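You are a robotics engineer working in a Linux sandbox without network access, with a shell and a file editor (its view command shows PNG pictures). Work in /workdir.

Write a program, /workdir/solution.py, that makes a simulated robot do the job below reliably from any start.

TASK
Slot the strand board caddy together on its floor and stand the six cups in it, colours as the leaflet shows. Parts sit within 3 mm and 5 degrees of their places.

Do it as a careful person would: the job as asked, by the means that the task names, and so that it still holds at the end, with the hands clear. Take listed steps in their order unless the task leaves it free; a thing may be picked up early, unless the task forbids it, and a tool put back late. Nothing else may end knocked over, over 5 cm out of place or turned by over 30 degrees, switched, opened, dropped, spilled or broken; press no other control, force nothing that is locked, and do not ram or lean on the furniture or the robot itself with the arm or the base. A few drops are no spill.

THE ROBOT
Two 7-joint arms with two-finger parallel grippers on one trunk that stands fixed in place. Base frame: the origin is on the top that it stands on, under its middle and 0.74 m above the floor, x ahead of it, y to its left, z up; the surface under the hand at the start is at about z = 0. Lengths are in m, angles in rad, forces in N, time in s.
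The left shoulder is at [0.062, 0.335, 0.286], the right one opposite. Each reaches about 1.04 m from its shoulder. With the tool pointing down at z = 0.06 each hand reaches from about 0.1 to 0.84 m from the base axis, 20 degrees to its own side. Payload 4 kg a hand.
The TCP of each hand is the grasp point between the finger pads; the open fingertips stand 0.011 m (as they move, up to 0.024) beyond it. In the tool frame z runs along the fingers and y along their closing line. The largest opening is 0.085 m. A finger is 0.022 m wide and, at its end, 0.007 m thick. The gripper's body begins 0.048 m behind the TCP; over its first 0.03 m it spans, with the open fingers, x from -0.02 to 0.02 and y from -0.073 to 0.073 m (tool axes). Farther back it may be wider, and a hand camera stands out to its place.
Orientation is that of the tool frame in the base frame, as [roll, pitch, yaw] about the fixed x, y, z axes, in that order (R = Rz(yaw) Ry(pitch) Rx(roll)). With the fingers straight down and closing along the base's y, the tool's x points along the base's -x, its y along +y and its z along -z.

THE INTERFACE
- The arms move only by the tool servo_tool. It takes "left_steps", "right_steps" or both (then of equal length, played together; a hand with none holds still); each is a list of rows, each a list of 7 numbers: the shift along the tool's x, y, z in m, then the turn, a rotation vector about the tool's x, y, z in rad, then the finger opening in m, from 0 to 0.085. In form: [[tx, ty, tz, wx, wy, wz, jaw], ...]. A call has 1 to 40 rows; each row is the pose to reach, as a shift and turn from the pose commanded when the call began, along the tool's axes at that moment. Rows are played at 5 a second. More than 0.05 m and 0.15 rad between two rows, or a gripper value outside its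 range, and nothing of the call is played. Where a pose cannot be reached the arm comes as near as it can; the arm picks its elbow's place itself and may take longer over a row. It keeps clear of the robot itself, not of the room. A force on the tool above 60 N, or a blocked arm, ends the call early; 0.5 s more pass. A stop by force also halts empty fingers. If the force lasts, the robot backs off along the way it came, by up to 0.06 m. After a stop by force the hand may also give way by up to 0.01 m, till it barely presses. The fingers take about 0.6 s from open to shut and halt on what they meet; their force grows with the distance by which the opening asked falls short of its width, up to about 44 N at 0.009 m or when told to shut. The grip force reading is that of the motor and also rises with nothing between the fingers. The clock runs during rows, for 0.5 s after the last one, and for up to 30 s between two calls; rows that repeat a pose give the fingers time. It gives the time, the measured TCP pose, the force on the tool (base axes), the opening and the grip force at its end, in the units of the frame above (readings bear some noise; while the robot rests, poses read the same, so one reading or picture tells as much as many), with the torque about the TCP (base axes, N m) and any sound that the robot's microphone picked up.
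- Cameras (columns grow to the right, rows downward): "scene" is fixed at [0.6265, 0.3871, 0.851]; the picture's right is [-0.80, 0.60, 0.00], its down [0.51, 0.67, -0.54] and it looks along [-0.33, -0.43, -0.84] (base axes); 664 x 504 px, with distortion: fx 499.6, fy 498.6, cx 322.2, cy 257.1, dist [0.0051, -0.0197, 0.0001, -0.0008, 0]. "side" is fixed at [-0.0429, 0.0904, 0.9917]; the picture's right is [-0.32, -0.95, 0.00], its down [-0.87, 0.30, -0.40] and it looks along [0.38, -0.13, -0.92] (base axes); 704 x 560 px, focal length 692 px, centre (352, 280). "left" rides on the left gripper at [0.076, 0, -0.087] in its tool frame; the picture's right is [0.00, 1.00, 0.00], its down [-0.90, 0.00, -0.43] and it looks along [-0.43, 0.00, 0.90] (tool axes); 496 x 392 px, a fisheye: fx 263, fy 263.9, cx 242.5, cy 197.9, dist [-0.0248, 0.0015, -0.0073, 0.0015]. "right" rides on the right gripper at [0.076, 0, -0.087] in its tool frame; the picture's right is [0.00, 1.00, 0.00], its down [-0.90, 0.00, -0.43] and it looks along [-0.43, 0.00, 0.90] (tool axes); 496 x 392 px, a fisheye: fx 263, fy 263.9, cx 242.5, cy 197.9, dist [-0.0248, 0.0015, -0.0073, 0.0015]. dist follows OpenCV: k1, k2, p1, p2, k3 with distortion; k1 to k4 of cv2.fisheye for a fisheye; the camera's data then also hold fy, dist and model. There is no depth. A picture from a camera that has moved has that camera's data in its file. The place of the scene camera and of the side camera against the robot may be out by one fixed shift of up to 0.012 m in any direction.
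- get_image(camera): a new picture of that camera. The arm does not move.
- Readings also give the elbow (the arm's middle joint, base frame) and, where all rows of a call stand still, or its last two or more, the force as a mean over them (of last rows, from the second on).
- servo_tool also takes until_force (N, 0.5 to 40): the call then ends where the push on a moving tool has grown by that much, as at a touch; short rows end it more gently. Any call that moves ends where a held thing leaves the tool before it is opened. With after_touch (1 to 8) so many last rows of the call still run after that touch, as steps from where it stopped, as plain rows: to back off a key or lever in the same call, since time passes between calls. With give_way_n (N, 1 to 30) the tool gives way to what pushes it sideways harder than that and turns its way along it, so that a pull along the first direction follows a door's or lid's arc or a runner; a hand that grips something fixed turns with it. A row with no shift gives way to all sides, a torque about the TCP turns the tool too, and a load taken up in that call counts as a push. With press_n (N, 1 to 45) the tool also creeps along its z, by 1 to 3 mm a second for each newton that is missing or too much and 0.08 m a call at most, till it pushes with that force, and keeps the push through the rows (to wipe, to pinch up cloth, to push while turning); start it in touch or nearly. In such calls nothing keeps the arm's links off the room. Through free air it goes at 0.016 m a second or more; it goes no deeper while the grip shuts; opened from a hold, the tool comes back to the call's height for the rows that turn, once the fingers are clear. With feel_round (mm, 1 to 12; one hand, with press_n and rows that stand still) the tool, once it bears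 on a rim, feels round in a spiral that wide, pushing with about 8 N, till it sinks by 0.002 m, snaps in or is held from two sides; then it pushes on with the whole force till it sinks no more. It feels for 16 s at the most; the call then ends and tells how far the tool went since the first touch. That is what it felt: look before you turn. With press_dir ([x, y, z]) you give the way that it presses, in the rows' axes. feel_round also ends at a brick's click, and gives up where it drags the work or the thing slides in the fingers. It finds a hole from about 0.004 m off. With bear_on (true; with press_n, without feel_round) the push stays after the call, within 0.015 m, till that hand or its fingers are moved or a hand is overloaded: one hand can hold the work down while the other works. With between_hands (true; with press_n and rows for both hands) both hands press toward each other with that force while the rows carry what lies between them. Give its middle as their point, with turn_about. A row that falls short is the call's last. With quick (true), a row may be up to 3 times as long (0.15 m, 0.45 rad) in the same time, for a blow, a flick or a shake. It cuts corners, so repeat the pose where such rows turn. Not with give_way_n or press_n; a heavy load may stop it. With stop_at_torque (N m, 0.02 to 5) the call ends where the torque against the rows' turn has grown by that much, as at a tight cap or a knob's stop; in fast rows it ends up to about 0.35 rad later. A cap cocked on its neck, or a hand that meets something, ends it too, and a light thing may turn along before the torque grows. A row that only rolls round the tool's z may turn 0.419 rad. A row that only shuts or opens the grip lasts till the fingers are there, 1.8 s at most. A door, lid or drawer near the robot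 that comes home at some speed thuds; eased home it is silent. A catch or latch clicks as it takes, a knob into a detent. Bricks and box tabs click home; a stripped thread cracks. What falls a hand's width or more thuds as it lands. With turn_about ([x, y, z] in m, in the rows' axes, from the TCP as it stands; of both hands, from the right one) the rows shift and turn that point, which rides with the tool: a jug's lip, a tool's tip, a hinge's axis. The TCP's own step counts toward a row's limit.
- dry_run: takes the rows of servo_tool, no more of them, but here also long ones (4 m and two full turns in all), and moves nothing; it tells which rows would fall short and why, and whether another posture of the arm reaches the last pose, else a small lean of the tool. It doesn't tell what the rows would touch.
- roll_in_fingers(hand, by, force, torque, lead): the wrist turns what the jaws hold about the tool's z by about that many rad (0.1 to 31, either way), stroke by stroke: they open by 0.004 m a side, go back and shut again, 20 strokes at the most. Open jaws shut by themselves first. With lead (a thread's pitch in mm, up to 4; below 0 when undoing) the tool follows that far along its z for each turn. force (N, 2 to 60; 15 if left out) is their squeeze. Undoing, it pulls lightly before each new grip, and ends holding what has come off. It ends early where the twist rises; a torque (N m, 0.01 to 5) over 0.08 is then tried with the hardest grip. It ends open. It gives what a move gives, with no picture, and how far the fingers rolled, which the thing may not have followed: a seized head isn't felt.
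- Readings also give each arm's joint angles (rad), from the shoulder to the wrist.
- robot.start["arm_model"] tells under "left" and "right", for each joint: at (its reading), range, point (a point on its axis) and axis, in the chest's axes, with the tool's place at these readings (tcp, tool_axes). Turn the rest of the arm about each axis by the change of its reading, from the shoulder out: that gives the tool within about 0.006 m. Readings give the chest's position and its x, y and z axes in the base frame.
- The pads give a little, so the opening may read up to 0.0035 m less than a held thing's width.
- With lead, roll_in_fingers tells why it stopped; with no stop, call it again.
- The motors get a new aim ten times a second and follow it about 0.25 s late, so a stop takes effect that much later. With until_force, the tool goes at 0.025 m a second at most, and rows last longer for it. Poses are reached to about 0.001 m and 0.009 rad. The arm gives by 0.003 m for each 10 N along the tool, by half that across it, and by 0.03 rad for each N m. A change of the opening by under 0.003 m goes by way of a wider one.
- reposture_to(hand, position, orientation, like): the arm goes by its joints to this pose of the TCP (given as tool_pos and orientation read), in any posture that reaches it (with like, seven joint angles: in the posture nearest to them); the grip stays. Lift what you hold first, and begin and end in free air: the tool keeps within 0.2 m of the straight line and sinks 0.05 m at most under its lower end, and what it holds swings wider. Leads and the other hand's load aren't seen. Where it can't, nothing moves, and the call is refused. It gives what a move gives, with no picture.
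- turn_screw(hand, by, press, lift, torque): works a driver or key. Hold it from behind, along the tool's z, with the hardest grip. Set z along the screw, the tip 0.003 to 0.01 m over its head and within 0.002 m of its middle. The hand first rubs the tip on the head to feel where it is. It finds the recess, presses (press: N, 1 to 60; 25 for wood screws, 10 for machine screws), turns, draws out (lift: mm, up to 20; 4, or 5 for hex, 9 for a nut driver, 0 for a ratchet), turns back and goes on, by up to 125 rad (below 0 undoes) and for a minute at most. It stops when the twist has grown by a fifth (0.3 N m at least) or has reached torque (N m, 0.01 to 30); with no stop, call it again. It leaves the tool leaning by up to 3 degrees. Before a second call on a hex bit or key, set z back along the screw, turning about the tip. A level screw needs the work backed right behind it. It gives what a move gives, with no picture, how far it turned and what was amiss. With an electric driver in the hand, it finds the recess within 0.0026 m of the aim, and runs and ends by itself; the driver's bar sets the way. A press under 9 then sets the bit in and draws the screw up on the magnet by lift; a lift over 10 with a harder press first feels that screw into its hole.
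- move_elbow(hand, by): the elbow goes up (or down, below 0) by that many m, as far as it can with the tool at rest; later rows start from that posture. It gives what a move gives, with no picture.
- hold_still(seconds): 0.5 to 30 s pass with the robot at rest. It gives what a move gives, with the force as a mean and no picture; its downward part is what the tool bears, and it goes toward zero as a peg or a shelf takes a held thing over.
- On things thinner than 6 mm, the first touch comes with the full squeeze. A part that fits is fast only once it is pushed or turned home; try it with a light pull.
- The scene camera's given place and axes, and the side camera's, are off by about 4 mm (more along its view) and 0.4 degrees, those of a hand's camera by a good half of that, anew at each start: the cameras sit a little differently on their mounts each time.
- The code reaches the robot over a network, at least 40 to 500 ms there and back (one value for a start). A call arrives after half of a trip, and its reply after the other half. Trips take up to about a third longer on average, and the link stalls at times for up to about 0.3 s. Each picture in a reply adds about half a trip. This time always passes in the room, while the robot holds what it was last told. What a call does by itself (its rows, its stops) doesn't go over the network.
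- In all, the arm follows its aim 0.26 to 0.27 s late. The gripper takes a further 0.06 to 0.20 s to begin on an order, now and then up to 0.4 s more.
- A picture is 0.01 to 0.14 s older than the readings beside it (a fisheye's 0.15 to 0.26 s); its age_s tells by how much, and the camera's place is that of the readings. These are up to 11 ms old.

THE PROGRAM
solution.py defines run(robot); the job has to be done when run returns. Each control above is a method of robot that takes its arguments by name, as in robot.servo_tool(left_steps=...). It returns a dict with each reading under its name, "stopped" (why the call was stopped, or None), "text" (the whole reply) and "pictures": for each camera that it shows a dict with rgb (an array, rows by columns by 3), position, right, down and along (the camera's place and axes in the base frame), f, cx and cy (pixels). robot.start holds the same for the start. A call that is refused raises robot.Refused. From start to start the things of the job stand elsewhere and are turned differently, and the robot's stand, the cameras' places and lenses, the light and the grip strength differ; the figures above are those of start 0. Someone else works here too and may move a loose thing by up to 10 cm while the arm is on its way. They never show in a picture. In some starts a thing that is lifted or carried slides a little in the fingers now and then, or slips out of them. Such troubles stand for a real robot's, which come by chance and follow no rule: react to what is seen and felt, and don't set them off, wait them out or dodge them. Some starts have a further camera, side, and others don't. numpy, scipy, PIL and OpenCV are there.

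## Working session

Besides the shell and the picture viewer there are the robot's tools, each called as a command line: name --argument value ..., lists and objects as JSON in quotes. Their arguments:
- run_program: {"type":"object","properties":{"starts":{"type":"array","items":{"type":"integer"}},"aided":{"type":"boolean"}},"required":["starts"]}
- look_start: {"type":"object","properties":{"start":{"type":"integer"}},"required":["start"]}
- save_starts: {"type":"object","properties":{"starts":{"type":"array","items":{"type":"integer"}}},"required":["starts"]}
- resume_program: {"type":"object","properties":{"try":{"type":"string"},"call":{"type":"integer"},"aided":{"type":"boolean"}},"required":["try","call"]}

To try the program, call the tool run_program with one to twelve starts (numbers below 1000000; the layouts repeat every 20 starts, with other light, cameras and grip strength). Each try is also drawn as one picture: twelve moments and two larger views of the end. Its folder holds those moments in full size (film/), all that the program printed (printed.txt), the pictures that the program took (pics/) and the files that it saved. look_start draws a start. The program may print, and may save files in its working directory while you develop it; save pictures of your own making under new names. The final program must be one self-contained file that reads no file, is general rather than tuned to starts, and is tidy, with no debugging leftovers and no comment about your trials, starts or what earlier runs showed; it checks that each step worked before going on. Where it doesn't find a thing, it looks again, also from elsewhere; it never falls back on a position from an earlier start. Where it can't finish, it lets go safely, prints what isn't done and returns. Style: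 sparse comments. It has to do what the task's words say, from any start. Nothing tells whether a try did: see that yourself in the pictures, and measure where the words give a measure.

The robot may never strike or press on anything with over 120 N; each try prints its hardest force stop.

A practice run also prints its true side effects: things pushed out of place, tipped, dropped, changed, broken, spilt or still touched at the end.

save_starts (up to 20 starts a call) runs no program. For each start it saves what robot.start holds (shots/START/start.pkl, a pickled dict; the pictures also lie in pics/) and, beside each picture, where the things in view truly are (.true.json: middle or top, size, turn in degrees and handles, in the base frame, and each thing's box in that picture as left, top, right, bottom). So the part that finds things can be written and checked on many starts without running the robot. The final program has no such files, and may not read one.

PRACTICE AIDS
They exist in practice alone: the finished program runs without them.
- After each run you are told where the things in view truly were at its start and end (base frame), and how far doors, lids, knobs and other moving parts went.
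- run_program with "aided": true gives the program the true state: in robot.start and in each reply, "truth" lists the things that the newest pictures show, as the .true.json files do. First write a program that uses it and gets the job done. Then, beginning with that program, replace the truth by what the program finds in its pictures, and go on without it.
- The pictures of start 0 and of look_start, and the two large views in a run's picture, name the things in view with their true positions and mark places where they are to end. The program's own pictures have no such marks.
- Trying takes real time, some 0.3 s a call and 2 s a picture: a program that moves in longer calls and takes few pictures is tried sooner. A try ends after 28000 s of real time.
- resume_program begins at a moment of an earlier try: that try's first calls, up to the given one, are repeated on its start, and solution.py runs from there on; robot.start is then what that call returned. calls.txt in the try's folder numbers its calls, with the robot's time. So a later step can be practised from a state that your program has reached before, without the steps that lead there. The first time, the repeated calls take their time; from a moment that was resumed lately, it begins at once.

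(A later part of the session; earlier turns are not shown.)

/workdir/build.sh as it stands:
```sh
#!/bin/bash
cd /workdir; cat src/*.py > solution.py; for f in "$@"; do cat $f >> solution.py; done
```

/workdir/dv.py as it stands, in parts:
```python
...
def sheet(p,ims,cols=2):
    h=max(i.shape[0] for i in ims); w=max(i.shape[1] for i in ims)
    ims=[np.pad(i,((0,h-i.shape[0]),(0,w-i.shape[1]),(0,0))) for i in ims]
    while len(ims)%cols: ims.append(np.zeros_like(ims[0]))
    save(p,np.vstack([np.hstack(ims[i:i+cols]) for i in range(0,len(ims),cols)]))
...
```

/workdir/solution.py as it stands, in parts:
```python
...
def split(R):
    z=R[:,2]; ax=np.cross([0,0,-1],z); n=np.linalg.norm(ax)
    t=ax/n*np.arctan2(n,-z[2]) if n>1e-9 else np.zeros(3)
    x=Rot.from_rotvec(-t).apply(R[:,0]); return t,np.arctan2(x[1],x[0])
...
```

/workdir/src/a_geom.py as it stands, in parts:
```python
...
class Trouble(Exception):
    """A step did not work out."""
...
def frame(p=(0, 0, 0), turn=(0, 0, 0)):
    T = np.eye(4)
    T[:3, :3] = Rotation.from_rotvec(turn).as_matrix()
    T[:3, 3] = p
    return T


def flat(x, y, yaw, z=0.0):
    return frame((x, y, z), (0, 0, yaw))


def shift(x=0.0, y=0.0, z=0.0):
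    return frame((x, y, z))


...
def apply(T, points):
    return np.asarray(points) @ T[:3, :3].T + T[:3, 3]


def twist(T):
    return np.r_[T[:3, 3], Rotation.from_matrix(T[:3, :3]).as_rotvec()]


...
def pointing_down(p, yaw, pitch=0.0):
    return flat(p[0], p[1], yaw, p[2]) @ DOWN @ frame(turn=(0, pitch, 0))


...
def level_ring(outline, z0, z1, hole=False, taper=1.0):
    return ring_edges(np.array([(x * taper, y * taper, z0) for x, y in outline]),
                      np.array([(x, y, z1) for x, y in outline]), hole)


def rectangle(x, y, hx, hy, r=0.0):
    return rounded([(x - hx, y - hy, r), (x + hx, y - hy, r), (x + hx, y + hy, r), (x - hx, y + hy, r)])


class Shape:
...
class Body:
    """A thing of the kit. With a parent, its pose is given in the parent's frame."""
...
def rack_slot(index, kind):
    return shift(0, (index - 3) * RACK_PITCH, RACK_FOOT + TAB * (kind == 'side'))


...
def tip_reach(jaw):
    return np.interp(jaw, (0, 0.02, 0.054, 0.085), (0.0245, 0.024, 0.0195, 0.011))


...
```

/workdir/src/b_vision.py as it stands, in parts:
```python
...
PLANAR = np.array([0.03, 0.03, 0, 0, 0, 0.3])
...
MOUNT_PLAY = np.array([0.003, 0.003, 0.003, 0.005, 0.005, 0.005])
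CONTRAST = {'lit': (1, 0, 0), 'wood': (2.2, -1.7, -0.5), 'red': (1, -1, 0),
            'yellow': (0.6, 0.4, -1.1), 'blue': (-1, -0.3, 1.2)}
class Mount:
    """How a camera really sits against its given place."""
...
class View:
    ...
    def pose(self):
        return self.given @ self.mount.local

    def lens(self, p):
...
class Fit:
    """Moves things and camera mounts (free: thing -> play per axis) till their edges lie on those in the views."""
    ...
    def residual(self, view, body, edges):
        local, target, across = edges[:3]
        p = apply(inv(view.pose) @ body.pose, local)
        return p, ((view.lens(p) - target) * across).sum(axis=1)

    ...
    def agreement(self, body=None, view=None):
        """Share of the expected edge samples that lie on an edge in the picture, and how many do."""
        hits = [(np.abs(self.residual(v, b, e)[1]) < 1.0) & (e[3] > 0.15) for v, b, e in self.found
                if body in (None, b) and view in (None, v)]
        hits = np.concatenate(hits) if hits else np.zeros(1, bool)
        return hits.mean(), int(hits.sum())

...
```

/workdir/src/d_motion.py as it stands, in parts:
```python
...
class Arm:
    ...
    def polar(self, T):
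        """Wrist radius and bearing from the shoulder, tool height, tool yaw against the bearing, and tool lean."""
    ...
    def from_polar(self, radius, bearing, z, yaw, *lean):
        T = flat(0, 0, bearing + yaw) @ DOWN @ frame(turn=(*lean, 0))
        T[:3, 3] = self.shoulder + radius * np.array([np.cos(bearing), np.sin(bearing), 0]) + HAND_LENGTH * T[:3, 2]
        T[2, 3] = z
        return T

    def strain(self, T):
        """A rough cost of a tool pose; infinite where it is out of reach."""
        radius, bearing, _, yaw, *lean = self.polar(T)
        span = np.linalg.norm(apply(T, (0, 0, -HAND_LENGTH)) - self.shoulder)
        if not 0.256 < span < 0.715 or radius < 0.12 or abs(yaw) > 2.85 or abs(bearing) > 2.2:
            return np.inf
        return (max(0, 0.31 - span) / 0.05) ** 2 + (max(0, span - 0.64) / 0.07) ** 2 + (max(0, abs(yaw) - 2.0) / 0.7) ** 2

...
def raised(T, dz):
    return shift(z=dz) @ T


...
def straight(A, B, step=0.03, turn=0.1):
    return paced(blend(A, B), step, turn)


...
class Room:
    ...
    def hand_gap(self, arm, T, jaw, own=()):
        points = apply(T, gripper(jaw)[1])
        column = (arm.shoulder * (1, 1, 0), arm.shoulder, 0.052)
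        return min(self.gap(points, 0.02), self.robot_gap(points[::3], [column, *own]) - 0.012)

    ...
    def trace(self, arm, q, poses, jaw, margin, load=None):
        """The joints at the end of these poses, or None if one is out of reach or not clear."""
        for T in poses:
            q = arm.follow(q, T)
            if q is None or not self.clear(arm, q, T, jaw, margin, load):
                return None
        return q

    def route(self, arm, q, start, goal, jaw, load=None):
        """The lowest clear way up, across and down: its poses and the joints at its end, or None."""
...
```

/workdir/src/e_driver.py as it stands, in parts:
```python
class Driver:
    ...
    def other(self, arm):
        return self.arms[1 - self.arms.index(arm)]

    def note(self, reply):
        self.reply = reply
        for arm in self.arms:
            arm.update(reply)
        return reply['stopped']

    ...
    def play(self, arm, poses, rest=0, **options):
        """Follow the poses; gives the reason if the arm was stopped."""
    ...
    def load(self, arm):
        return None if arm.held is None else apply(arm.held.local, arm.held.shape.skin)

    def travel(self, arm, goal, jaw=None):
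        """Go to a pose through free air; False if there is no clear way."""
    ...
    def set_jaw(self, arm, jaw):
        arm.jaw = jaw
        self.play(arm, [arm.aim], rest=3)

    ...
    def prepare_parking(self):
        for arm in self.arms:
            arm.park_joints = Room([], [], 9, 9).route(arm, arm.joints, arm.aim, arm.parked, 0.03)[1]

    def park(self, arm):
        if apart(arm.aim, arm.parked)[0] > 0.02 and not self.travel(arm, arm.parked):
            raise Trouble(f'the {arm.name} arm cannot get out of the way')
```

```bash
cd /workdir && cat > src/f_job.py <<'EOF'


# ---------------------------------------------------------------- the job

IN_FINGERS = np.array([0.003, 0.0005, 0.003, 0.005, 0.04, 0.005])
BOARD_JAW = 0.022


def board_grips(kind):
    """Tool poses in a board's frame, each with a cost."""
    height = 0.112 if kind == 'handle' else WALL - 0.018
    for flip, lean in itertools.product((0, np.pi), (0, 0.17, -0.17, 0.35, -0.35, 0.52, -0.52)):
        pad = pointing_down((0, 0, height), flip, lean)
        yield pad @ shift(z=0.012 - tip_reach(THICK)), 6 * lean ** 2


def both_ways(pose):
    return [pose, pose @ HALF_TURN]


class Job(Driver):
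    def look(self, arm, free, reaches=(0.005, 0.0025, 0.0012, 0.0008), bodies=None):
        view = self.view(arm)
        fit = Fit([view], bodies or list(free), self.things, free, reaches)
        LOG('look', arm, view, fit)
        return fit

    def over(self, arm, point, z, yaw):
        way = point[:2] - arm.shoulder[:2]
        return arm.from_polar(np.clip(np.linalg.norm(way), 0.24, 0.64), np.arctan2(way[1], way[0]), z, yaw, 0, 0)

    def calibrate(self, arm):
        views = []
        for yaw, z in ((2.1, 0.12), (0.7, 0.2), (-0.7, 0.12), (-2.1, 0.2)):
            if self.travel(arm, self.over(arm, self.floor.pose[:3, 3], z, yaw), 0.085):
                views.append(self.view(arm))
        fit = Fit(views, [self.floor], self.things, {self.floor: PLANAR, arm.mount: MOUNT_PLAY},
                  (0.012, 0.006, 0.003, 0.0012, 0.0008))
        LOG('calibrate', arm, views, fit)
        arm.mount.fitted = True

    def take_arm(self, arm):
        self.park(self.other(arm))
        if not arm.mount.fitted:
            self.calibrate(arm)
        self.active = arm

    def feasible(self, arm, body, grip, jaw, place, lift, hover):
        room, free = self.room(arm, other_parked=True), self.room(arm, [body], other_parked=True)
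        pick, put = body.pose @ grip, place @ grip
        if room.hand_gap(arm, pick, jaw) < 0.002 or free.hand_gap(arm, put, jaw) < 0.002:
            return False
        start = (arm.joints, arm.aim) if arm is self.active else (arm.park_joints, arm.parked)
        way = room.route(arm, *start, raised(pick, lift), jaw)
        if way is None or room.trace(arm, way[1], straight(raised(pick, lift), pick), jaw, 0.002) is None:
            return False
        way = free.route(arm, way[1], raised(pick, lift), raised(put, hover), jaw, apply(inv(grip), body.shape.skin))
        return way is not None and free.trace(arm, way[1], straight(raised(put, hover), put), jaw, 0.002) is not None

    def plan(self, body, grips, jaw, places, lift, hover):
        options = []
        for arm, (grip, cost), place in itertools.product(self.arms, grips, places):
            pick, put = body.pose @ grip, place @ grip
            cost += sum(arm.strain(T) for T in (pick, put, raised(pick, lift), raised(put, hover))) / 2
            cost += 0.5 * (arm is not self.active) + 0.05 * abs(arm.polar(pick)[3] - arm.polar(put)[3])
            if np.isfinite(cost):
                options.append((cost, arm, grip, place))
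        for cost, arm, grip, place in sorted(options, key=lambda o: o[0]):
            if self.feasible(arm, body, grip, jaw, place, lift, hover):
                return arm, grip, place
        return None

    def pick_board(self, arm, board, grip, lift):
        if not self.travel(arm, raised(board.pose @ grip, lift), BOARD_JAW):
            raise Trouble(f'no way to the {board}')
        racked = [b for b in self.things if b.parent is self.rack]
        self.look(arm, {self.rack: PLANAR}, bodies=racked + [self.rack])
        pick = board.pose @ grip
        self.play(arm, straight(arm.aim, raised(pick, 0.036)))
        stopped = self.play(arm, straight(arm.aim, pick, 0.005), rest=1, until_force=8)
        LOG('down', arm, pick, stopped)
        self.set_jaw(arm, 0.0)
        LOG('shut', arm, pick, None)
        board.put(board.pose, arm)
        board.local = frame() @ inv(grip)
        arm.held = board
        self.play(arm, straight(arm.aim, raised(arm.aim, 0.025), 0.008) + straight(raised(arm.aim, 0.025), raised(arm.aim, lift)))
        LOG('lifted', arm, raised(pick, lift), None)
EOF
cat > dev_tail.py <<'EOF'


# ---- dev only
import pickle as _pk, time as _time
np.set_printoptions(suppress=True, linewidth=200)
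def mm(T): t=twist(T); return np.round(np.r_[t[:3]*1000,t[3:]*1000],1)
_n=[0]
def dump(name,obj): _pk.dump(obj,open(name+'.pkl','wb'))
def pack(v): return dict(pic=v.data,hand=v.hand,jaw=v.jaw,mount=v.mount.local)
def _draw(view,fit,scale=2):
    im=cv2.resize(view.rgb,None,fx=scale,fy=scale,interpolation=cv2.INTER_CUBIC).clip(0,255).astype(np.uint8)
    for v,b,e in (fit.found if fit else []):
        if v is not view: continue
        p,r=fit.residual(v,b,e)
        for q,rr,w in zip(v.lens(p),r,e[3]): cv2.circle(im,tuple(np.int32(((q+0.5)*scale-0.5)*16).tolist()),14,(0,255,0) if abs(rr)<1 and w>0.15 else (255,0,255),-1,cv2.LINE_AA,4)
    return im[...,::-1]
JOB=[None]
def _state():
    j=JOB[0]
    return [(b.kind,b.colour,b.pose) for b in j.things]
def LOG(what,*a):
    j=JOB[0]; t=j.reply['t']
    if what in('look','calibrate'):
        arm,views,fit=a; views=views if isinstance(views,list) else [views]
        for v in views:
            _n[0]+=1
            cv2.imwrite('fit%03d.jpg'%_n[0],_draw(v,fit),[1,88])
            d=pack(v); d['things']=_state(); dump('view%03d'%_n[0],d)
        print('%.0f %s#%d'%(t,what,_n[0]),arm.name)
        for th in fit.free:
            print('      ',str(th) if isinstance(th,Body) else 'mount',mm(inv(fit.origin[th])@th.local),'sd',np.round(fit.spread[th]*1000,2),'ag %.2f %d'%fit.agreement(th if isinstance(th,Body) else None))
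    elif what=='say': print('%.0f'%t,*a)
    else:
        arm,goal,stopped=a
        R=arm.pose[:3,:3]
        print('%.0f %s'%(t,what),'err',mm(inv(goal)@arm.pose),'aim',mm(inv(goal)@arm.aim)[:3],'F',np.round(R.T@arm.force,1),'M',np.round(R.T@arm.moment,2),'op %.1f'%(arm.opening*1000),(stopped or '')[:60])
def from_truth(job,number):
    import json,glob
    seen={}
    for f in glob.glob('/workdir/shots/%d/pics/*.true.json'%(number%20)):
        for t in json.load(open(f))['things']: seen[(t['name'],tuple(t['centre']))]=t
    T=list(seen.values())
    def P(t,z=0): return flat(*t['centre'][:2],np.radians(t['yaw']),z)
    job.floor=Body('floor',P([t for t in T if t['name']=='caddy floor'][0],FLOOR_TOP))
    h=[t for t in T if t['name']=='handle board'][0]
    job.rack=Body('rack',P(h)@shift(0,-3*RACK_PITCH,0),colour='rack')
    job.boards=[Body(k,rack_slot(i,k),job.rack) for i,k in enumerate(RACK_ORDER)]
    job.cups=[Body('cup',P(t),colour=t['name'].split()[0]) for t in T if t['name'].endswith('parts cup')]
    job.things=[job.floor,job.rack]+job.boards+job.cups
    for t in T:
        if t['name']=='caddy leaflet': job.things.append(Body('leaflet',P(t)@shift(0,-0.0965,0),colour='paper'))
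def which_start(robot):
    import json,glob
    for s in range(20):
        d=_pk.load(open('/workdir/shots/%d/start.pkl'%s,'rb'))
        if np.abs(np.array(d['left_tool_pos'])-robot.start['left_tool_pos']).max()<0.002: return s
def checkpoint(name):
    j=JOB[0]; r=j.robot; j.robot=None; rp=j.reply; j.reply={'t':rp['t']}
    _pk.dump(_freeze(j),open('/workdir/ck/%s.pkl'%name,'wb')); j.robot=r; j.reply=rp
    print('CHECKPOINT',name,'t',rp['t'])
class _Pick(_pk.Pickler):
    def persistent_id(self,o):
        if isinstance(o,Shape): return ('shape',[k for k,v in SHAPES.items() if v is o][0])
        if isinstance(o,type) and o.__name__ in globals() and globals()[o.__name__] is o and o.__module__==Body.__module__: return ('class',o.__name__)
class _Unpick(_pk.Unpickler):
    def persistent_load(self,p): return SHAPES[p[1]] if p[0]=='shape' else globals()[p[1]]
def _freeze(j):
    import io; f=io.BytesIO(); _Pick(f).dump(j); return f.getvalue()
def restore(name,robot):
    import io; j=_Unpick(io.BytesIO(_pk.load(open('/workdir/ck/%s.pkl'%name,'rb')))).load(); j.robot=robot; JOB[0]=j
    if robot is not None and 'left_tool_pos' in robot.start: j.note(robot.start)
    return j
EOF
mkdir -p ck
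cat > x1.py <<'EOF'

def run(robot):
    job=Job(robot); JOB[0]=job; job.active=None
    from_truth(job,which_start(robot)); job.prepare_parking()
    board=job.boards[3]
    t0=_time.time()
    places=[job.floor.pose@T for y in (-PITCH,PITCH) for T in both_ways(shift(0,y,0))]
    arm,grip,place=job.plan(board,list(board_grips('side')),BOARD_JAW,places,0.075,0.025)
    print('plan',arm.name,mm(grip),mm(inv(job.floor.pose)@place),_time.time()-t0)
    place=inv(job.floor.pose)@place
    job.take_arm(arm)
    job.pick_board(arm,board,grip,0.075)
    print(job.travel(arm,raised(job.floor.pose@place@grip,0.025)))
    job.look(arm,{job.floor:PLANAR,board:IN_FINGERS})
    put=job.floor.pose@place@inv(board.local)
    job.play(arm,straight(arm.aim,raised(put,0.014),0.006),rest=2)
    LOG('hover',arm,put,None)
    job.look(arm,{job.floor:PLANAR,board:IN_FINGERS})
    put=job.floor.pose@place@inv(board.local)
    job.play(arm,straight(arm.aim,raised(put,0.014),0.006),rest=2)
    LOG('hover',arm,put,None)
    job.put=put
    checkpoint('side1')
    s=job.play(arm,straight(arm.aim,raised(put,-0.003),0.0015),rest=2,until_force=8)
    LOG('insert',arm,put,s)
    job.look(arm,{job.floor:PLANAR,board:IN_FINGERS})
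EOF
sed -i "s/CONTRAST = {'lit': (1, 0, 0),/CONTRAST = {'lit': (1, 0, 0), 'rack': (-0.5, -1.5, 2),/" src/b_vision.py
./build.sh dev_tail.py x1.py; python -c "
exec(open('solution.py').read())
class R: pass
r=R(); r.start=_pk.load(open('shots/15/start.pkl','rb'))
job=Job(r); JOB[0]=job; job.active=None
from_truth(job,which_start(r)); job.prepare_parking()
board=job.boards[3]; t0=_time.time()
places=[job.floor.pose@T for y in (-PITCH,PITCH) for T in both_ways(shift(0,y,0))]
arm,grip,place=job.plan(board,list(board_grips('side')),BOARD_JAW,places,0.075,0.025)
print('plan',arm.name,mm(grip),mm(inv(job.floor.pose)@place),_time.time()-t0)
checkpoint('t'); restore('t',r)
"
```

```text
plan right [  -0.    -0.    38.3    0.  3141.6    0. ] [ -0. -63.   0.   0.   0.   0.] 0.2879769802093506
CHECKPOINT t t 0.0
```

run_program --starts '[15]'

```text
start 15: the program ran to its end; ended at 73 s after 34 calls; force stops 0; side effects: cd side1 is still touched; picture: runs/007_start15/film.png
truly, at the start (base frame, m): caddy floor middle [0.354, -0.094, 0.006], turned -91.0 degrees; caddy side middle [0.225, 0.262, 0.034], turned -109.0 degrees; caddy side middle [0.327, 0.226, 0.034], turned -109.0 degrees; cross board middle [0.259, 0.25, 0.028], turned -109.0 degrees; cross board middle [0.293, 0.238, 0.028], turned -109.0 degrees; cross board middle [0.361, 0.214, 0.028], turned -109.0 degrees; cross board middle [0.395, 0.202, 0.028], turned -109.0 degrees; handle board middle [0.428, 0.19, 0.066], turned -109.0 degrees; red parts cup middle [0.164, -0.114, 0.031], turned 58.0 degrees; red parts cup middle [0.44, -0.305, 0.031], turned 114.0 degrees; yellow parts cup middle [0.353, -0.267, 0.031], turned 104.0 degrees; yellow parts cup middle [0.385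, -0.399, 0.031], turned -178.0 degrees; blue parts cup middle [0.495, -0.144, 0.031], turned 123.0 degrees; blue parts cup middle [0.204, -0.345, 0.031], turned 170.0 degrees; slotted board holder middle [0.327, 0.226, 0.011], turned -109.0 degrees; caddy leaflet middle [0.664, -0.122, 0.133], turned -92.0 degrees
truly, at the end (base frame, m): caddy floor middle [0.354, -0.094, 0.006], turned -91.0 degrees; caddy side middle [0.225, 0.262, 0.034], turned -109.0 degrees; caddy side middle [0.291, -0.093, 0.029], turned -91.0 degrees; cross board middle [0.259, 0.25, 0.028], turned -109.0 degrees; cross board middle [0.293, 0.238, 0.028], turned -109.0 degrees; cross board middle [0.361, 0.214, 0.028], turned -109.0 degrees; cross board middle [0.395, 0.202, 0.028], turned -109.0 degrees; handle board middle [0.428, 0.19, 0.066], turned -109.0 degrees; red parts cup middle [0.164, -0.114, 0.031], turned 58.0 degrees; red parts cup middle [0.44, -0.305, 0.031], turned 114.0 degrees; yellow parts cup middle [0.353, -0.267, 0.031], turned 104.0 degrees; yellow parts cup middle [0.385, -0.399, 0.031], turned -178.0 degrees; blue parts cup middle [0.495, -0.144, 0.031], turned 123.0 degrees; blue parts cup middle [0.204, -0.345, 0.031], turned 170.0 degrees; slotted board holder middle [0.327, 0.226, 0.011], turned -109.0 degrees; caddy leaflet middle [0.664, -0.122, 0.133], turned -92.0 degrees
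plan right [  -0.    -0.    38.3    0.  3141.6    0. ] [ -0. -63.   0.   0.   0.   0.] 0.28664112091064453
35 calibrate#4 right
       floor [ 0.1  0.3  0.   0.   0.  -7.1] sd [0.04 0.03 0.   0.   0.   4.97] ag 1.00 1445
       mount [ 2.   0.1 -0.4 -6.9  5.1  2.2] sd [0.44 0.15 0.08 0.56 2.29 4.47] ag 1.00 1445
46 look#5 right
       rack [-0.5  0.6  0.   0.   0.  -9.1] sd [0.06 0.03 0.   0.   0.   0.42] ag 0.84 86
51 down err [-0.2 -0.3  1.1  0.6  5.   1.1] aim [0. 0. 0.] F [-0.4 -0.1  0.3] M [-0.03  0.03 -0.01] op 22.2 
53 shut err [-0.3 -0.2  1.2  0.6  5.   1.1] aim [0. 0. 0.] F [0.3 0.2 1.1] M [ 0.01 -0.05 -0.02] op 8.8 
56 lifted err [ 0.3 -1.6  1.2  0.6  5.  -0.9] aim [ 0.  0. -0.] F [-0.3 -0.9  0.6] M [-0.02  0.03 -0.  ] op 8.8 
True
65 look#6 right
       floor [-0.1  0.2  0.   0.   0.   1.7] sd [0.07 0.07 0.   0.   0.   0.85] ag 1.00 223
       side board [ -0.5  -0.1   1.4   0.5 -20.7  -0.7] sd [ 1.34  0.25  0.86  4.6  32.58  2.23] ag 0.88 14
67 hover err [  0.8  -0.1 -14.1  -4.1  -1.7   0.6] aim [  0.3  -0.  -14. ] F [ 0.7 -0.5  0. ] M [-0.03  0.03 -0.  ] op 8.8 
67 look#7 right
       floor [ 0.4 -0.1  0.   0.   0.   0.2] sd [0.08 0.07 0.   0.   0.   0.89] ag 1.00 213
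       side board [ 0.2 -0.   0.   0.2  0.7 -0.3] sd [ 2.25  0.28  1.86  4.65 39.51  4.32] ag 0.64 7
69 hover err [  0.9  -0.1 -14.1  -4.3  -1.    1.1] aim [  0.3  -0.  -14. ] F [0.5 0.6 0.4] M [ 0.01 -0.    0.  ] op 8.8 
CHECKPOINT side1 t 69.2
73 insert err [ 0.9 -0.8 -0.2 -2.2 -8.  -0.9] aim [ 0.  -0.  -0.2] F [-0.7  0.5 -0.8] M [ 0.02  0.09 -0.02] op 8.8 stopped in row 14 (right hand): the force on the tool change
73 look#8 right
       floor [-0.2  0.4  0.   0.   0.   0.4] sd [0.09 0.09 0.   0.   0.   1.16] ag 1.00 174
       side board [ 0.2  0.2  0.3 -0.7  0.9 -0.3] sd [ 2.31  0.33  1.92  4.71 39.66  4.93] ag 0.60 6
```

```bash
cd /workdir/runs/007_start15 && ls && python -c "
import cv2,numpy as np
ims=[cv2.imread('fit%03d.jpg'%i) for i in (5,6,7,8)]
cv2.imwrite('/workdir/v/a.png',np.vstack([np.hstack(ims[:2]),np.hstack(ims[2:])]))"; cat calls.txt | cut -c1-200
```

```text
calls.txt
film
film.png
fit001.jpg
fit002.jpg
fit003.jpg
fit004.jpg
fit005.jpg
fit006.jpg
fit007.jpg
fit008.jpg
pics
printed.txt
solution.py
view001.pkl
view002.pkl
view003.pkl
view004.pkl
view005.pkl
view006.pkl
view007.pkl
view008.pkl
1 6.4 s servo_tool
2 8.2 s servo_tool
3 9.8 s servo_tool
4 11.2 s servo_tool
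5 14.2 s servo_tool
6 15.8 s servo_tool
7 17.1 s servo_tool
8 17.4 s get_image
9 22.2 s servo_tool
10 23.7 s servo_tool
11 25.1 s servo_tool
12 25.3 s get_image
13 30.1 s servo_tool
14 30.5 s get_image
15 35.2 s servo_tool
16 35.5 s get_image
17 43.1 s servo_tool
18 44.6 s servo_tool
19 46.0 s servo_tool
20 46.3 s get_image
21 48.2 s servo_tool
22 51.0 s servo_tool
23 52.9 s servo_tool
24 55.5 s servo_tool
25 60.2 s servo_tool
26 61.8 s servo_tool
27 63.3 s servo_tool
28 64.7 s servo_tool
29 65.0 s get_image
30 67.4 s servo_tool
31 67.6 s get_image
32 69.2 s servo_tool
33 72.8 s servo_tool
34 73.1 s get_image
```

View /workdir/v/a.png

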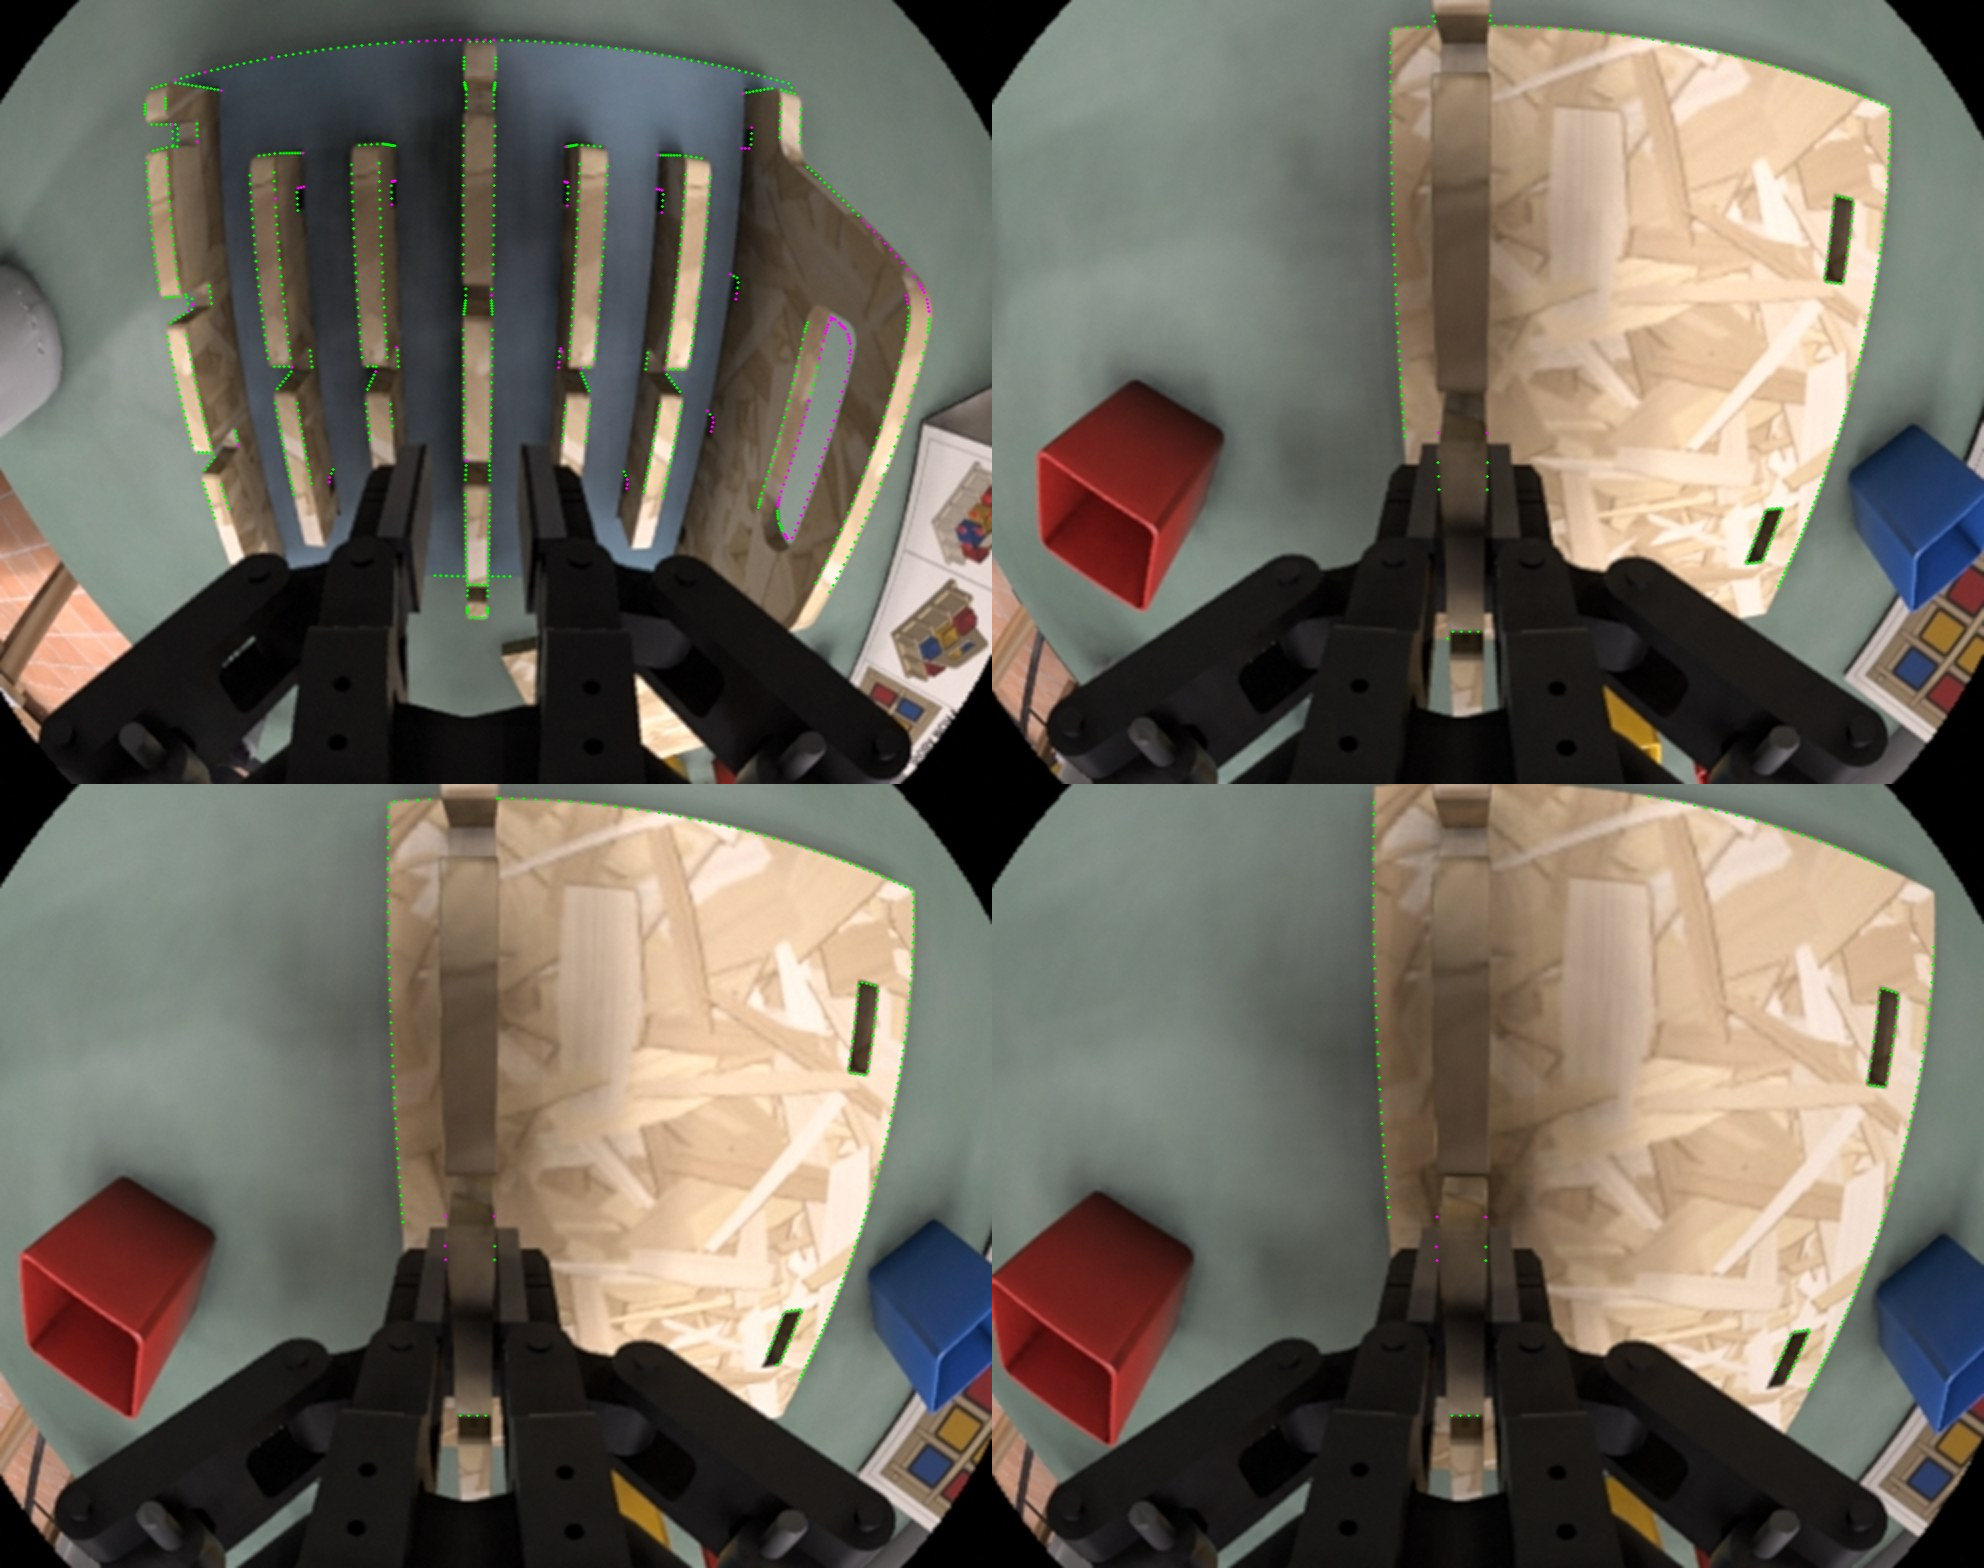

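```bash
cd /workdir && cat > x2.py <<'EOF'

def run(robot):
    job=restore('side1',robot); arm=job.arms[1]; board=arm.held
    board.local=inv(next(board_grips('side'))[0]@flat(0,0,np.pi)) if False else board.local
    grip=[g for g,c in board_grips('side') if c==0][1]
    print(mm(board.local@grip))
    board.local=inv(grip)
    place=shift(0,-PITCH,0)
    for dy,dw in [(0,0),(0.5,0),(1,0),(1.5,0),(2,0),(3,0),(-0.5,0),(-1,0),(-1.5,0),(-2,0),(-3,0),(0,10),(0,20),(0,30),(0,-10),(0,-20),(0,-30)]:
        v=job.view(arm); f=Fit([v],[job.floor],job.things,{job.floor:PLANAR},(0.004,0.002,0.001,0.0008))
        put=job.floor.pose@place@grip
        off=put@frame((0,dy/1000,0),(0,0,dw/1000))
        job.play(arm,straight(arm.aim,raised(off,0.0125),0.004),rest=2)
        e0=mm(inv(put)@arm.pose)
        s=job.play(arm,straight(arm.aim,raised(off,0.007),0.001),rest=2)
        e1=mm(inv(put)@arm.pose); R=arm.pose[:3,:3]
        print(dy,dw,'floor moved',mm(inv(f.origin[job.floor])@job.floor.local)[[0,1,5]],'before',e0,'after',e1,'F',np.round(R.T@arm.force,1),'M',np.round(R.T@arm.moment,2))
        job.play(arm,straight(arm.aim,raised(off,0.025),0.005),rest=2)
EOF
./build.sh dev_tail.py x2.py
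```

```text
(no output)
```

resume_program --try "007_start15" --call 32

```text
start 15: the program ran to its end; ended at 201 s after 68 calls; force stops 0; side effects: cd side1 is still touched; picture: runs/008_start15/film.png
truly, at the start (base frame, m): caddy floor middle [0.354, -0.094, 0.006], turned -91.0 degrees; caddy side middle [0.225, 0.262, 0.034], turned -109.0 degrees; caddy side middle [0.327, 0.226, 0.034], turned -109.0 degrees; cross board middle [0.259, 0.25, 0.028], turned -109.0 degrees; cross board middle [0.293, 0.238, 0.028], turned -109.0 degrees; cross board middle [0.361, 0.214, 0.028], turned -109.0 degrees; cross board middle [0.395, 0.202, 0.028], turned -109.0 degrees; handle board middle [0.428, 0.19, 0.066], turned -109.0 degrees; red parts cup middle [0.164, -0.114, 0.031], turned 58.0 degrees; red parts cup middle [0.44, -0.305, 0.031], turned 114.0 degrees; yellow parts cup middle [0.353, -0.267, 0.031], turned 104.0 degrees; yellow parts cup middle [0.385, -0.399, 0.031], turned -178.0 degrees; blue parts cup middle [0.495, -0.144, 0.031], turned 123.0 degrees; blue parts cup middle [0.204, -0.345, 0.031], turned 170.0 degrees; slotted board holder middle [0.327, 0.226, 0.011], turned -109.0 degrees; caddy leaflet middle [0.664, -0.122, 0.133], turned -92.0 degrees
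truly, at the end (base frame, m): caddy floor middle [0.352, -0.093, 0.006], turned -91.0 degrees; caddy side middle [0.225, 0.262, 0.034], turned -109.0 degrees; caddy side middle [0.289, -0.092, 0.054], turned -90.0 degrees; cross board middle [0.259, 0.25, 0.028], turned -109.0 degrees; cross board middle [0.293, 0.238, 0.028], turned -109.0 degrees; cross board middle [0.361, 0.214, 0.028], turned -109.0 degrees; cross board middle [0.395, 0.202, 0.028], turned -109.0 degrees; handle board middle [0.428, 0.19, 0.066], turned -109.0 degrees; red parts cup middle [0.164, -0.114, 0.031], turned 58.0 degrees; red parts cup middle [0.44, -0.305, 0.031], turned 114.0 degrees; yellow parts cup middle [0.353, -0.267, 0.031], turned 104.0 degrees; yellow parts cup middle [0.385, -0.399, 0.031], turned -178.0 degrees; blue parts cup middle [0.495, -0.144, 0.031], turned 123.0 degrees; blue parts cup middle [0.204, -0.345, 0.031], turned 170.0 degrees; slotted board holder middle [0.327, 0.226, 0.011], turned -109.0 degrees; caddy leaflet middle [0.664, -0.122, 0.133], turned -92.0 degrees
. ] before [  0.6   0.7 -12.9   0.6  -0.   -0.4] after [ 0.4 -0.2 -7.1  0.6 -0.  -0.4] F [-0.4  0.5  0.7] M [ 0.02 -0.01  0.  ]
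1 0 floor moved [-0.1  0.3  0.2] before [  0.6   0.9 -11.8   0.6  -0.   -0.1] after [ 0.3  0.1 -8.7 -1.6  7.   2.9] F [-0.7 -0.7 -2.1] M [ 0.12 -0.16 -0.08]
1.5 0 floor moved [-0.  -0.2  0.1] before [  0.7   1.5 -12.6  -0.4   0.   -0. ] after [ 0.7  1.8 -9.8 -1.6  4.  -0. ] F [-0.8 -0.6 -8.8] M [0.03 0.08 0.03]
2 0 floor moved [0.1 0.2 0.3] before [  0.5   1.4 -11.9   0.6   0.    0.2] after [ 0.7  1.7 -9.5 -1.6  2.   0.2] F [-1.2 -1.  -8.1] M [0.01 0.07 0.  ]
3 0 floor moved [-0.  -0.2 -1.1] before [  0.4   2.3 -12.3   0.6  -0.   -0.9] after [  0.7   2.5 -10.   -1.6   2.   -1.9] F [ 1.  -1.9 -8.5] M [ 0.06 -0.02 -0.01]
-0.5 0 floor moved [-0.1  0.2  0.4] before [  1.2  -1.5 -12.1   0.6   0.    0.5] after [ 0.7 -0.8 -6.1  0.6  0.   0.5] F [-0.6  0.2  0.6] M [-0.   -0.06  0.03]
-1 0 floor moved [-0.1 -0.1  0.4] before [  0.9  -1.1 -12.7   0.6   0.    0.9] after [ 0.7 -1.  -6.9  0.6  0.   0.9] F [-0.3  0.   0.3] M [-0.03 -0.01  0.  ]
-1.5 0 floor moved [ 0.1 -0.1  0.7] before [  0.2  -1.2 -12.2   0.6   0.    1.6] after [ 0.4 -1.7 -6.2 -1.6 -0.   1.6] F [ 0.1 -0.   0.2] M [-0.01  0.03 -0.03]
-2 0 floor moved [-0.1 -1.3  1.1] before [  0.4  -1.4 -12.7   0.6   0.    2.7] after [ 1.1 -2.3 -9.8 -0.4  3.   1.7] F [-2.   0.2 -8.9] M [0.08 0.01 0.02]
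-3 0 floor moved [-0.4  0.8 -0.3] before [  0.7  -3.3 -11.2  -0.4  -0.    1.4] after [ 1.2 -2.9 -9.9  0.4  3.   1.4] F [-1.2 -0.9 -8.7] M [ 0.07  0.01 -0.01]
0 10 floor moved [ 0.1 -1.9 -0. ] before [ -0.    0.1 -11.9   0.6   0.   10.4] after [ 0.5 -0.4 -6.9 -0.4 -0.   8.4] F [ 0.4 -0.   0.9] M [-0.   -0.02 -0.06]
0 20 floor moved [-0.1  0.  -1.6] before [  1.4  -0.4 -12.7   1.6   0.   17.7] after [ 0.4 -0.4 -8.5  1.6  1.  10.7] F [ 1.1  0.4 -2.8] M [ 0.01 -0.   -0.22]
0 30 floor moved [ 0.2  0.  -0.2] before [  0.8  -0.6 -12.2   1.6  -2.   25.6] after [ 0.8 -0.3 -9.7  1.6  0.  25.6] F [-2.1 -0.7 -8.9] M [ 0.04 -0.    0.01]
0 -10 floor moved [-0.3 -0.2 -0.6] before [  0.6   0.3 -11.6   1.6  -2.  -10. ] after [ 0.8 -0.4 -8.7 -0.6 -2.  -8. ] F [-2.2  0.3 -5.4] M [0.01 0.01 0.1 ]
0 -20 floor moved [ 0.1 -0.1  0.1] before [  1.1  -0.4 -12.6   1.6  -2.  -18. ] after [  1.3   0.2  -9.3  -0.7  -7.  -17. ] F [ 0.4 -0.5 -7.5] M [-0.   -0.27  0.13]
0 -30 floor moved [0.2 0.2 0.9] before [  0.4  -0.6 -12.1   1.6  -2.  -26. ] after [  1.   -0.4  -9.6  -0.6  -2.  -26. ] F [-0.4  0.3 -8.4] M [0.06 0.   0.02]
```

```bash
cd /workdir
cat > t8.py <<'EOF'
from dv import *
ims=[]
for s in (2,4,9,12,14,17):
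    d=pickle.load(open(f'shots/{s}/start.pkl','rb'))
    ims+=[d['pictures'][c]['rgb'] for c in ('left','right')]
sheet('v/a.png',ims,4)
EOF
python t8.py
```

```text
(no output)
```

View /workdir/v/a.png

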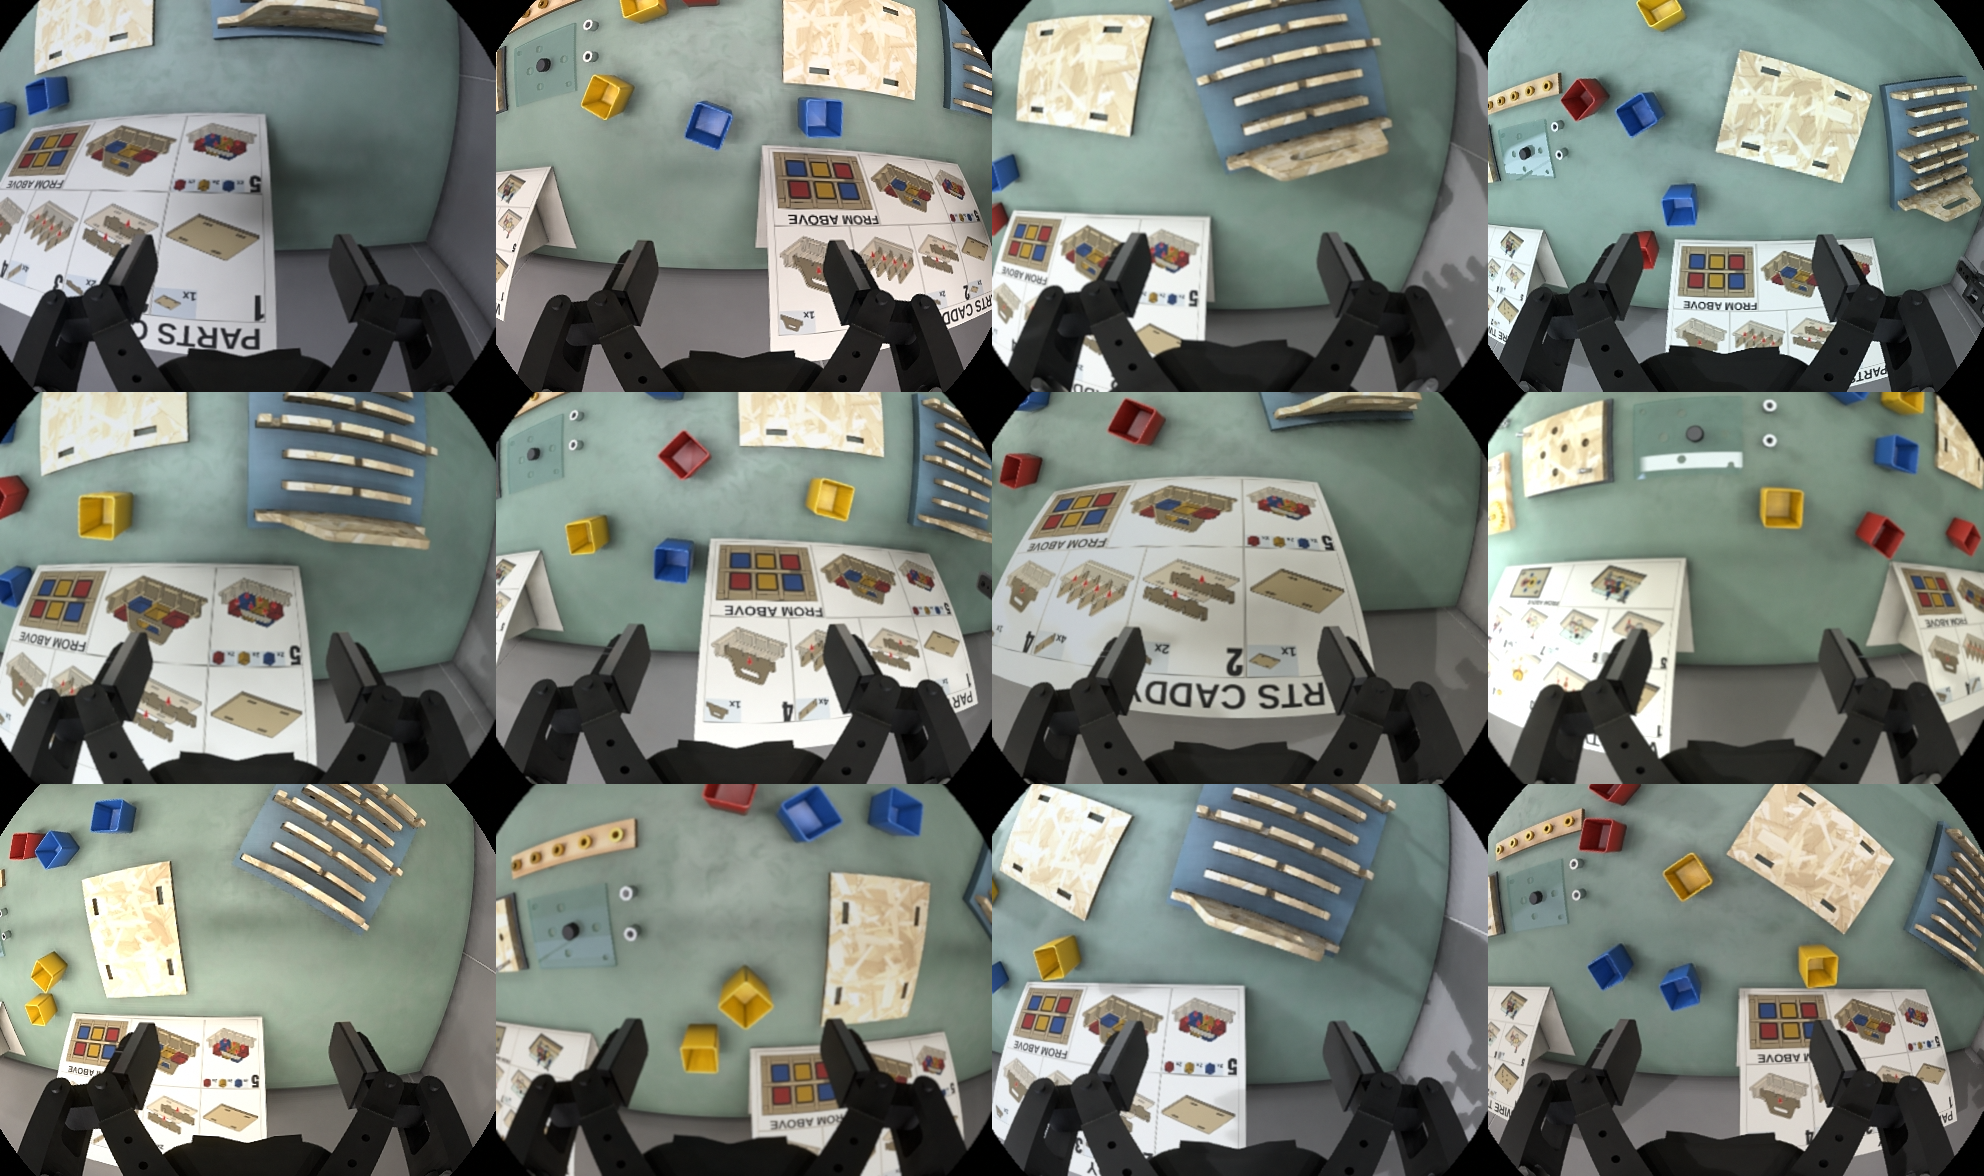

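```bash
cd /workdir && cat > t9.py <<'EOF'
from dv import *
import pickle
# cup shape scan on saved views
def loadview(p):
    d=pickle.load(open(p,'rb')); m=Mount(); m.local=d['mount']; return View(d['pic'],m,d['hand'],d['jaw']),d['things']
vs=[loadview('runs/007_start15/view%03d.pkl'%i) for i in (1,2,3,4,6,7,8)]
things=vs[-1][1]; views=[v for v,_ in vs]
def cupshape(h,taper,r,top):
    solid = box(-h, h, -h, h, 0, top); solid[::2, :2] *= taper
    return Shape([solid], level_ring(rectangle(0, 0, h, h, r), 0, top, taper=taper), 0.002)
for h,taper,r,top in [(0.026,0.95,0.004,0.062),(0.026,1,0.004,0.062),(0.026,1,0.002,0.062),(0.026,1,0.001,0.062),(0.026,0.97,0.002,0.062),(0.026,0.92,0.002,0.062),(0.0255,1,0.002,0.062),(0.0265,1,0.002,0.062)]:
    SHAPES['cup']=cupshape(h,taper,r,top)
    scene=[Body(k,T,colour=c) for k,c,T in things]
    out=[]
    for b in scene:
        if b.kind=='cup':
            f=Fit(views,[b],scene,{b:PLANAR})
            res=np.concatenate([f.residual(*x)[1][x[2][3]>0.15] for x in f.found]) if f.found else np.zeros(1)
            out.append('%.2f/%d/%.2f/%+.2f'%(*f.agreement(),np.median(np.abs(res)),np.median(res)))
    print(h,taper,r,top,out)
EOF
python t9.py
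```

```text
Traceback (most recent call last):
  File "/workdir/t9.py", line 17, in <module>
    f=Fit(views,[b],scene,{b:PLANAR})
  File "<string>", line 453, in __init__
  File "<string>", line 413, in measure_edges
  File "<string>", line 401, in visible_edges
  File "<string>", line 367, in first_hits
ValueError: cannot reshape array of size 0 into shape (0,newaxis,8)
```

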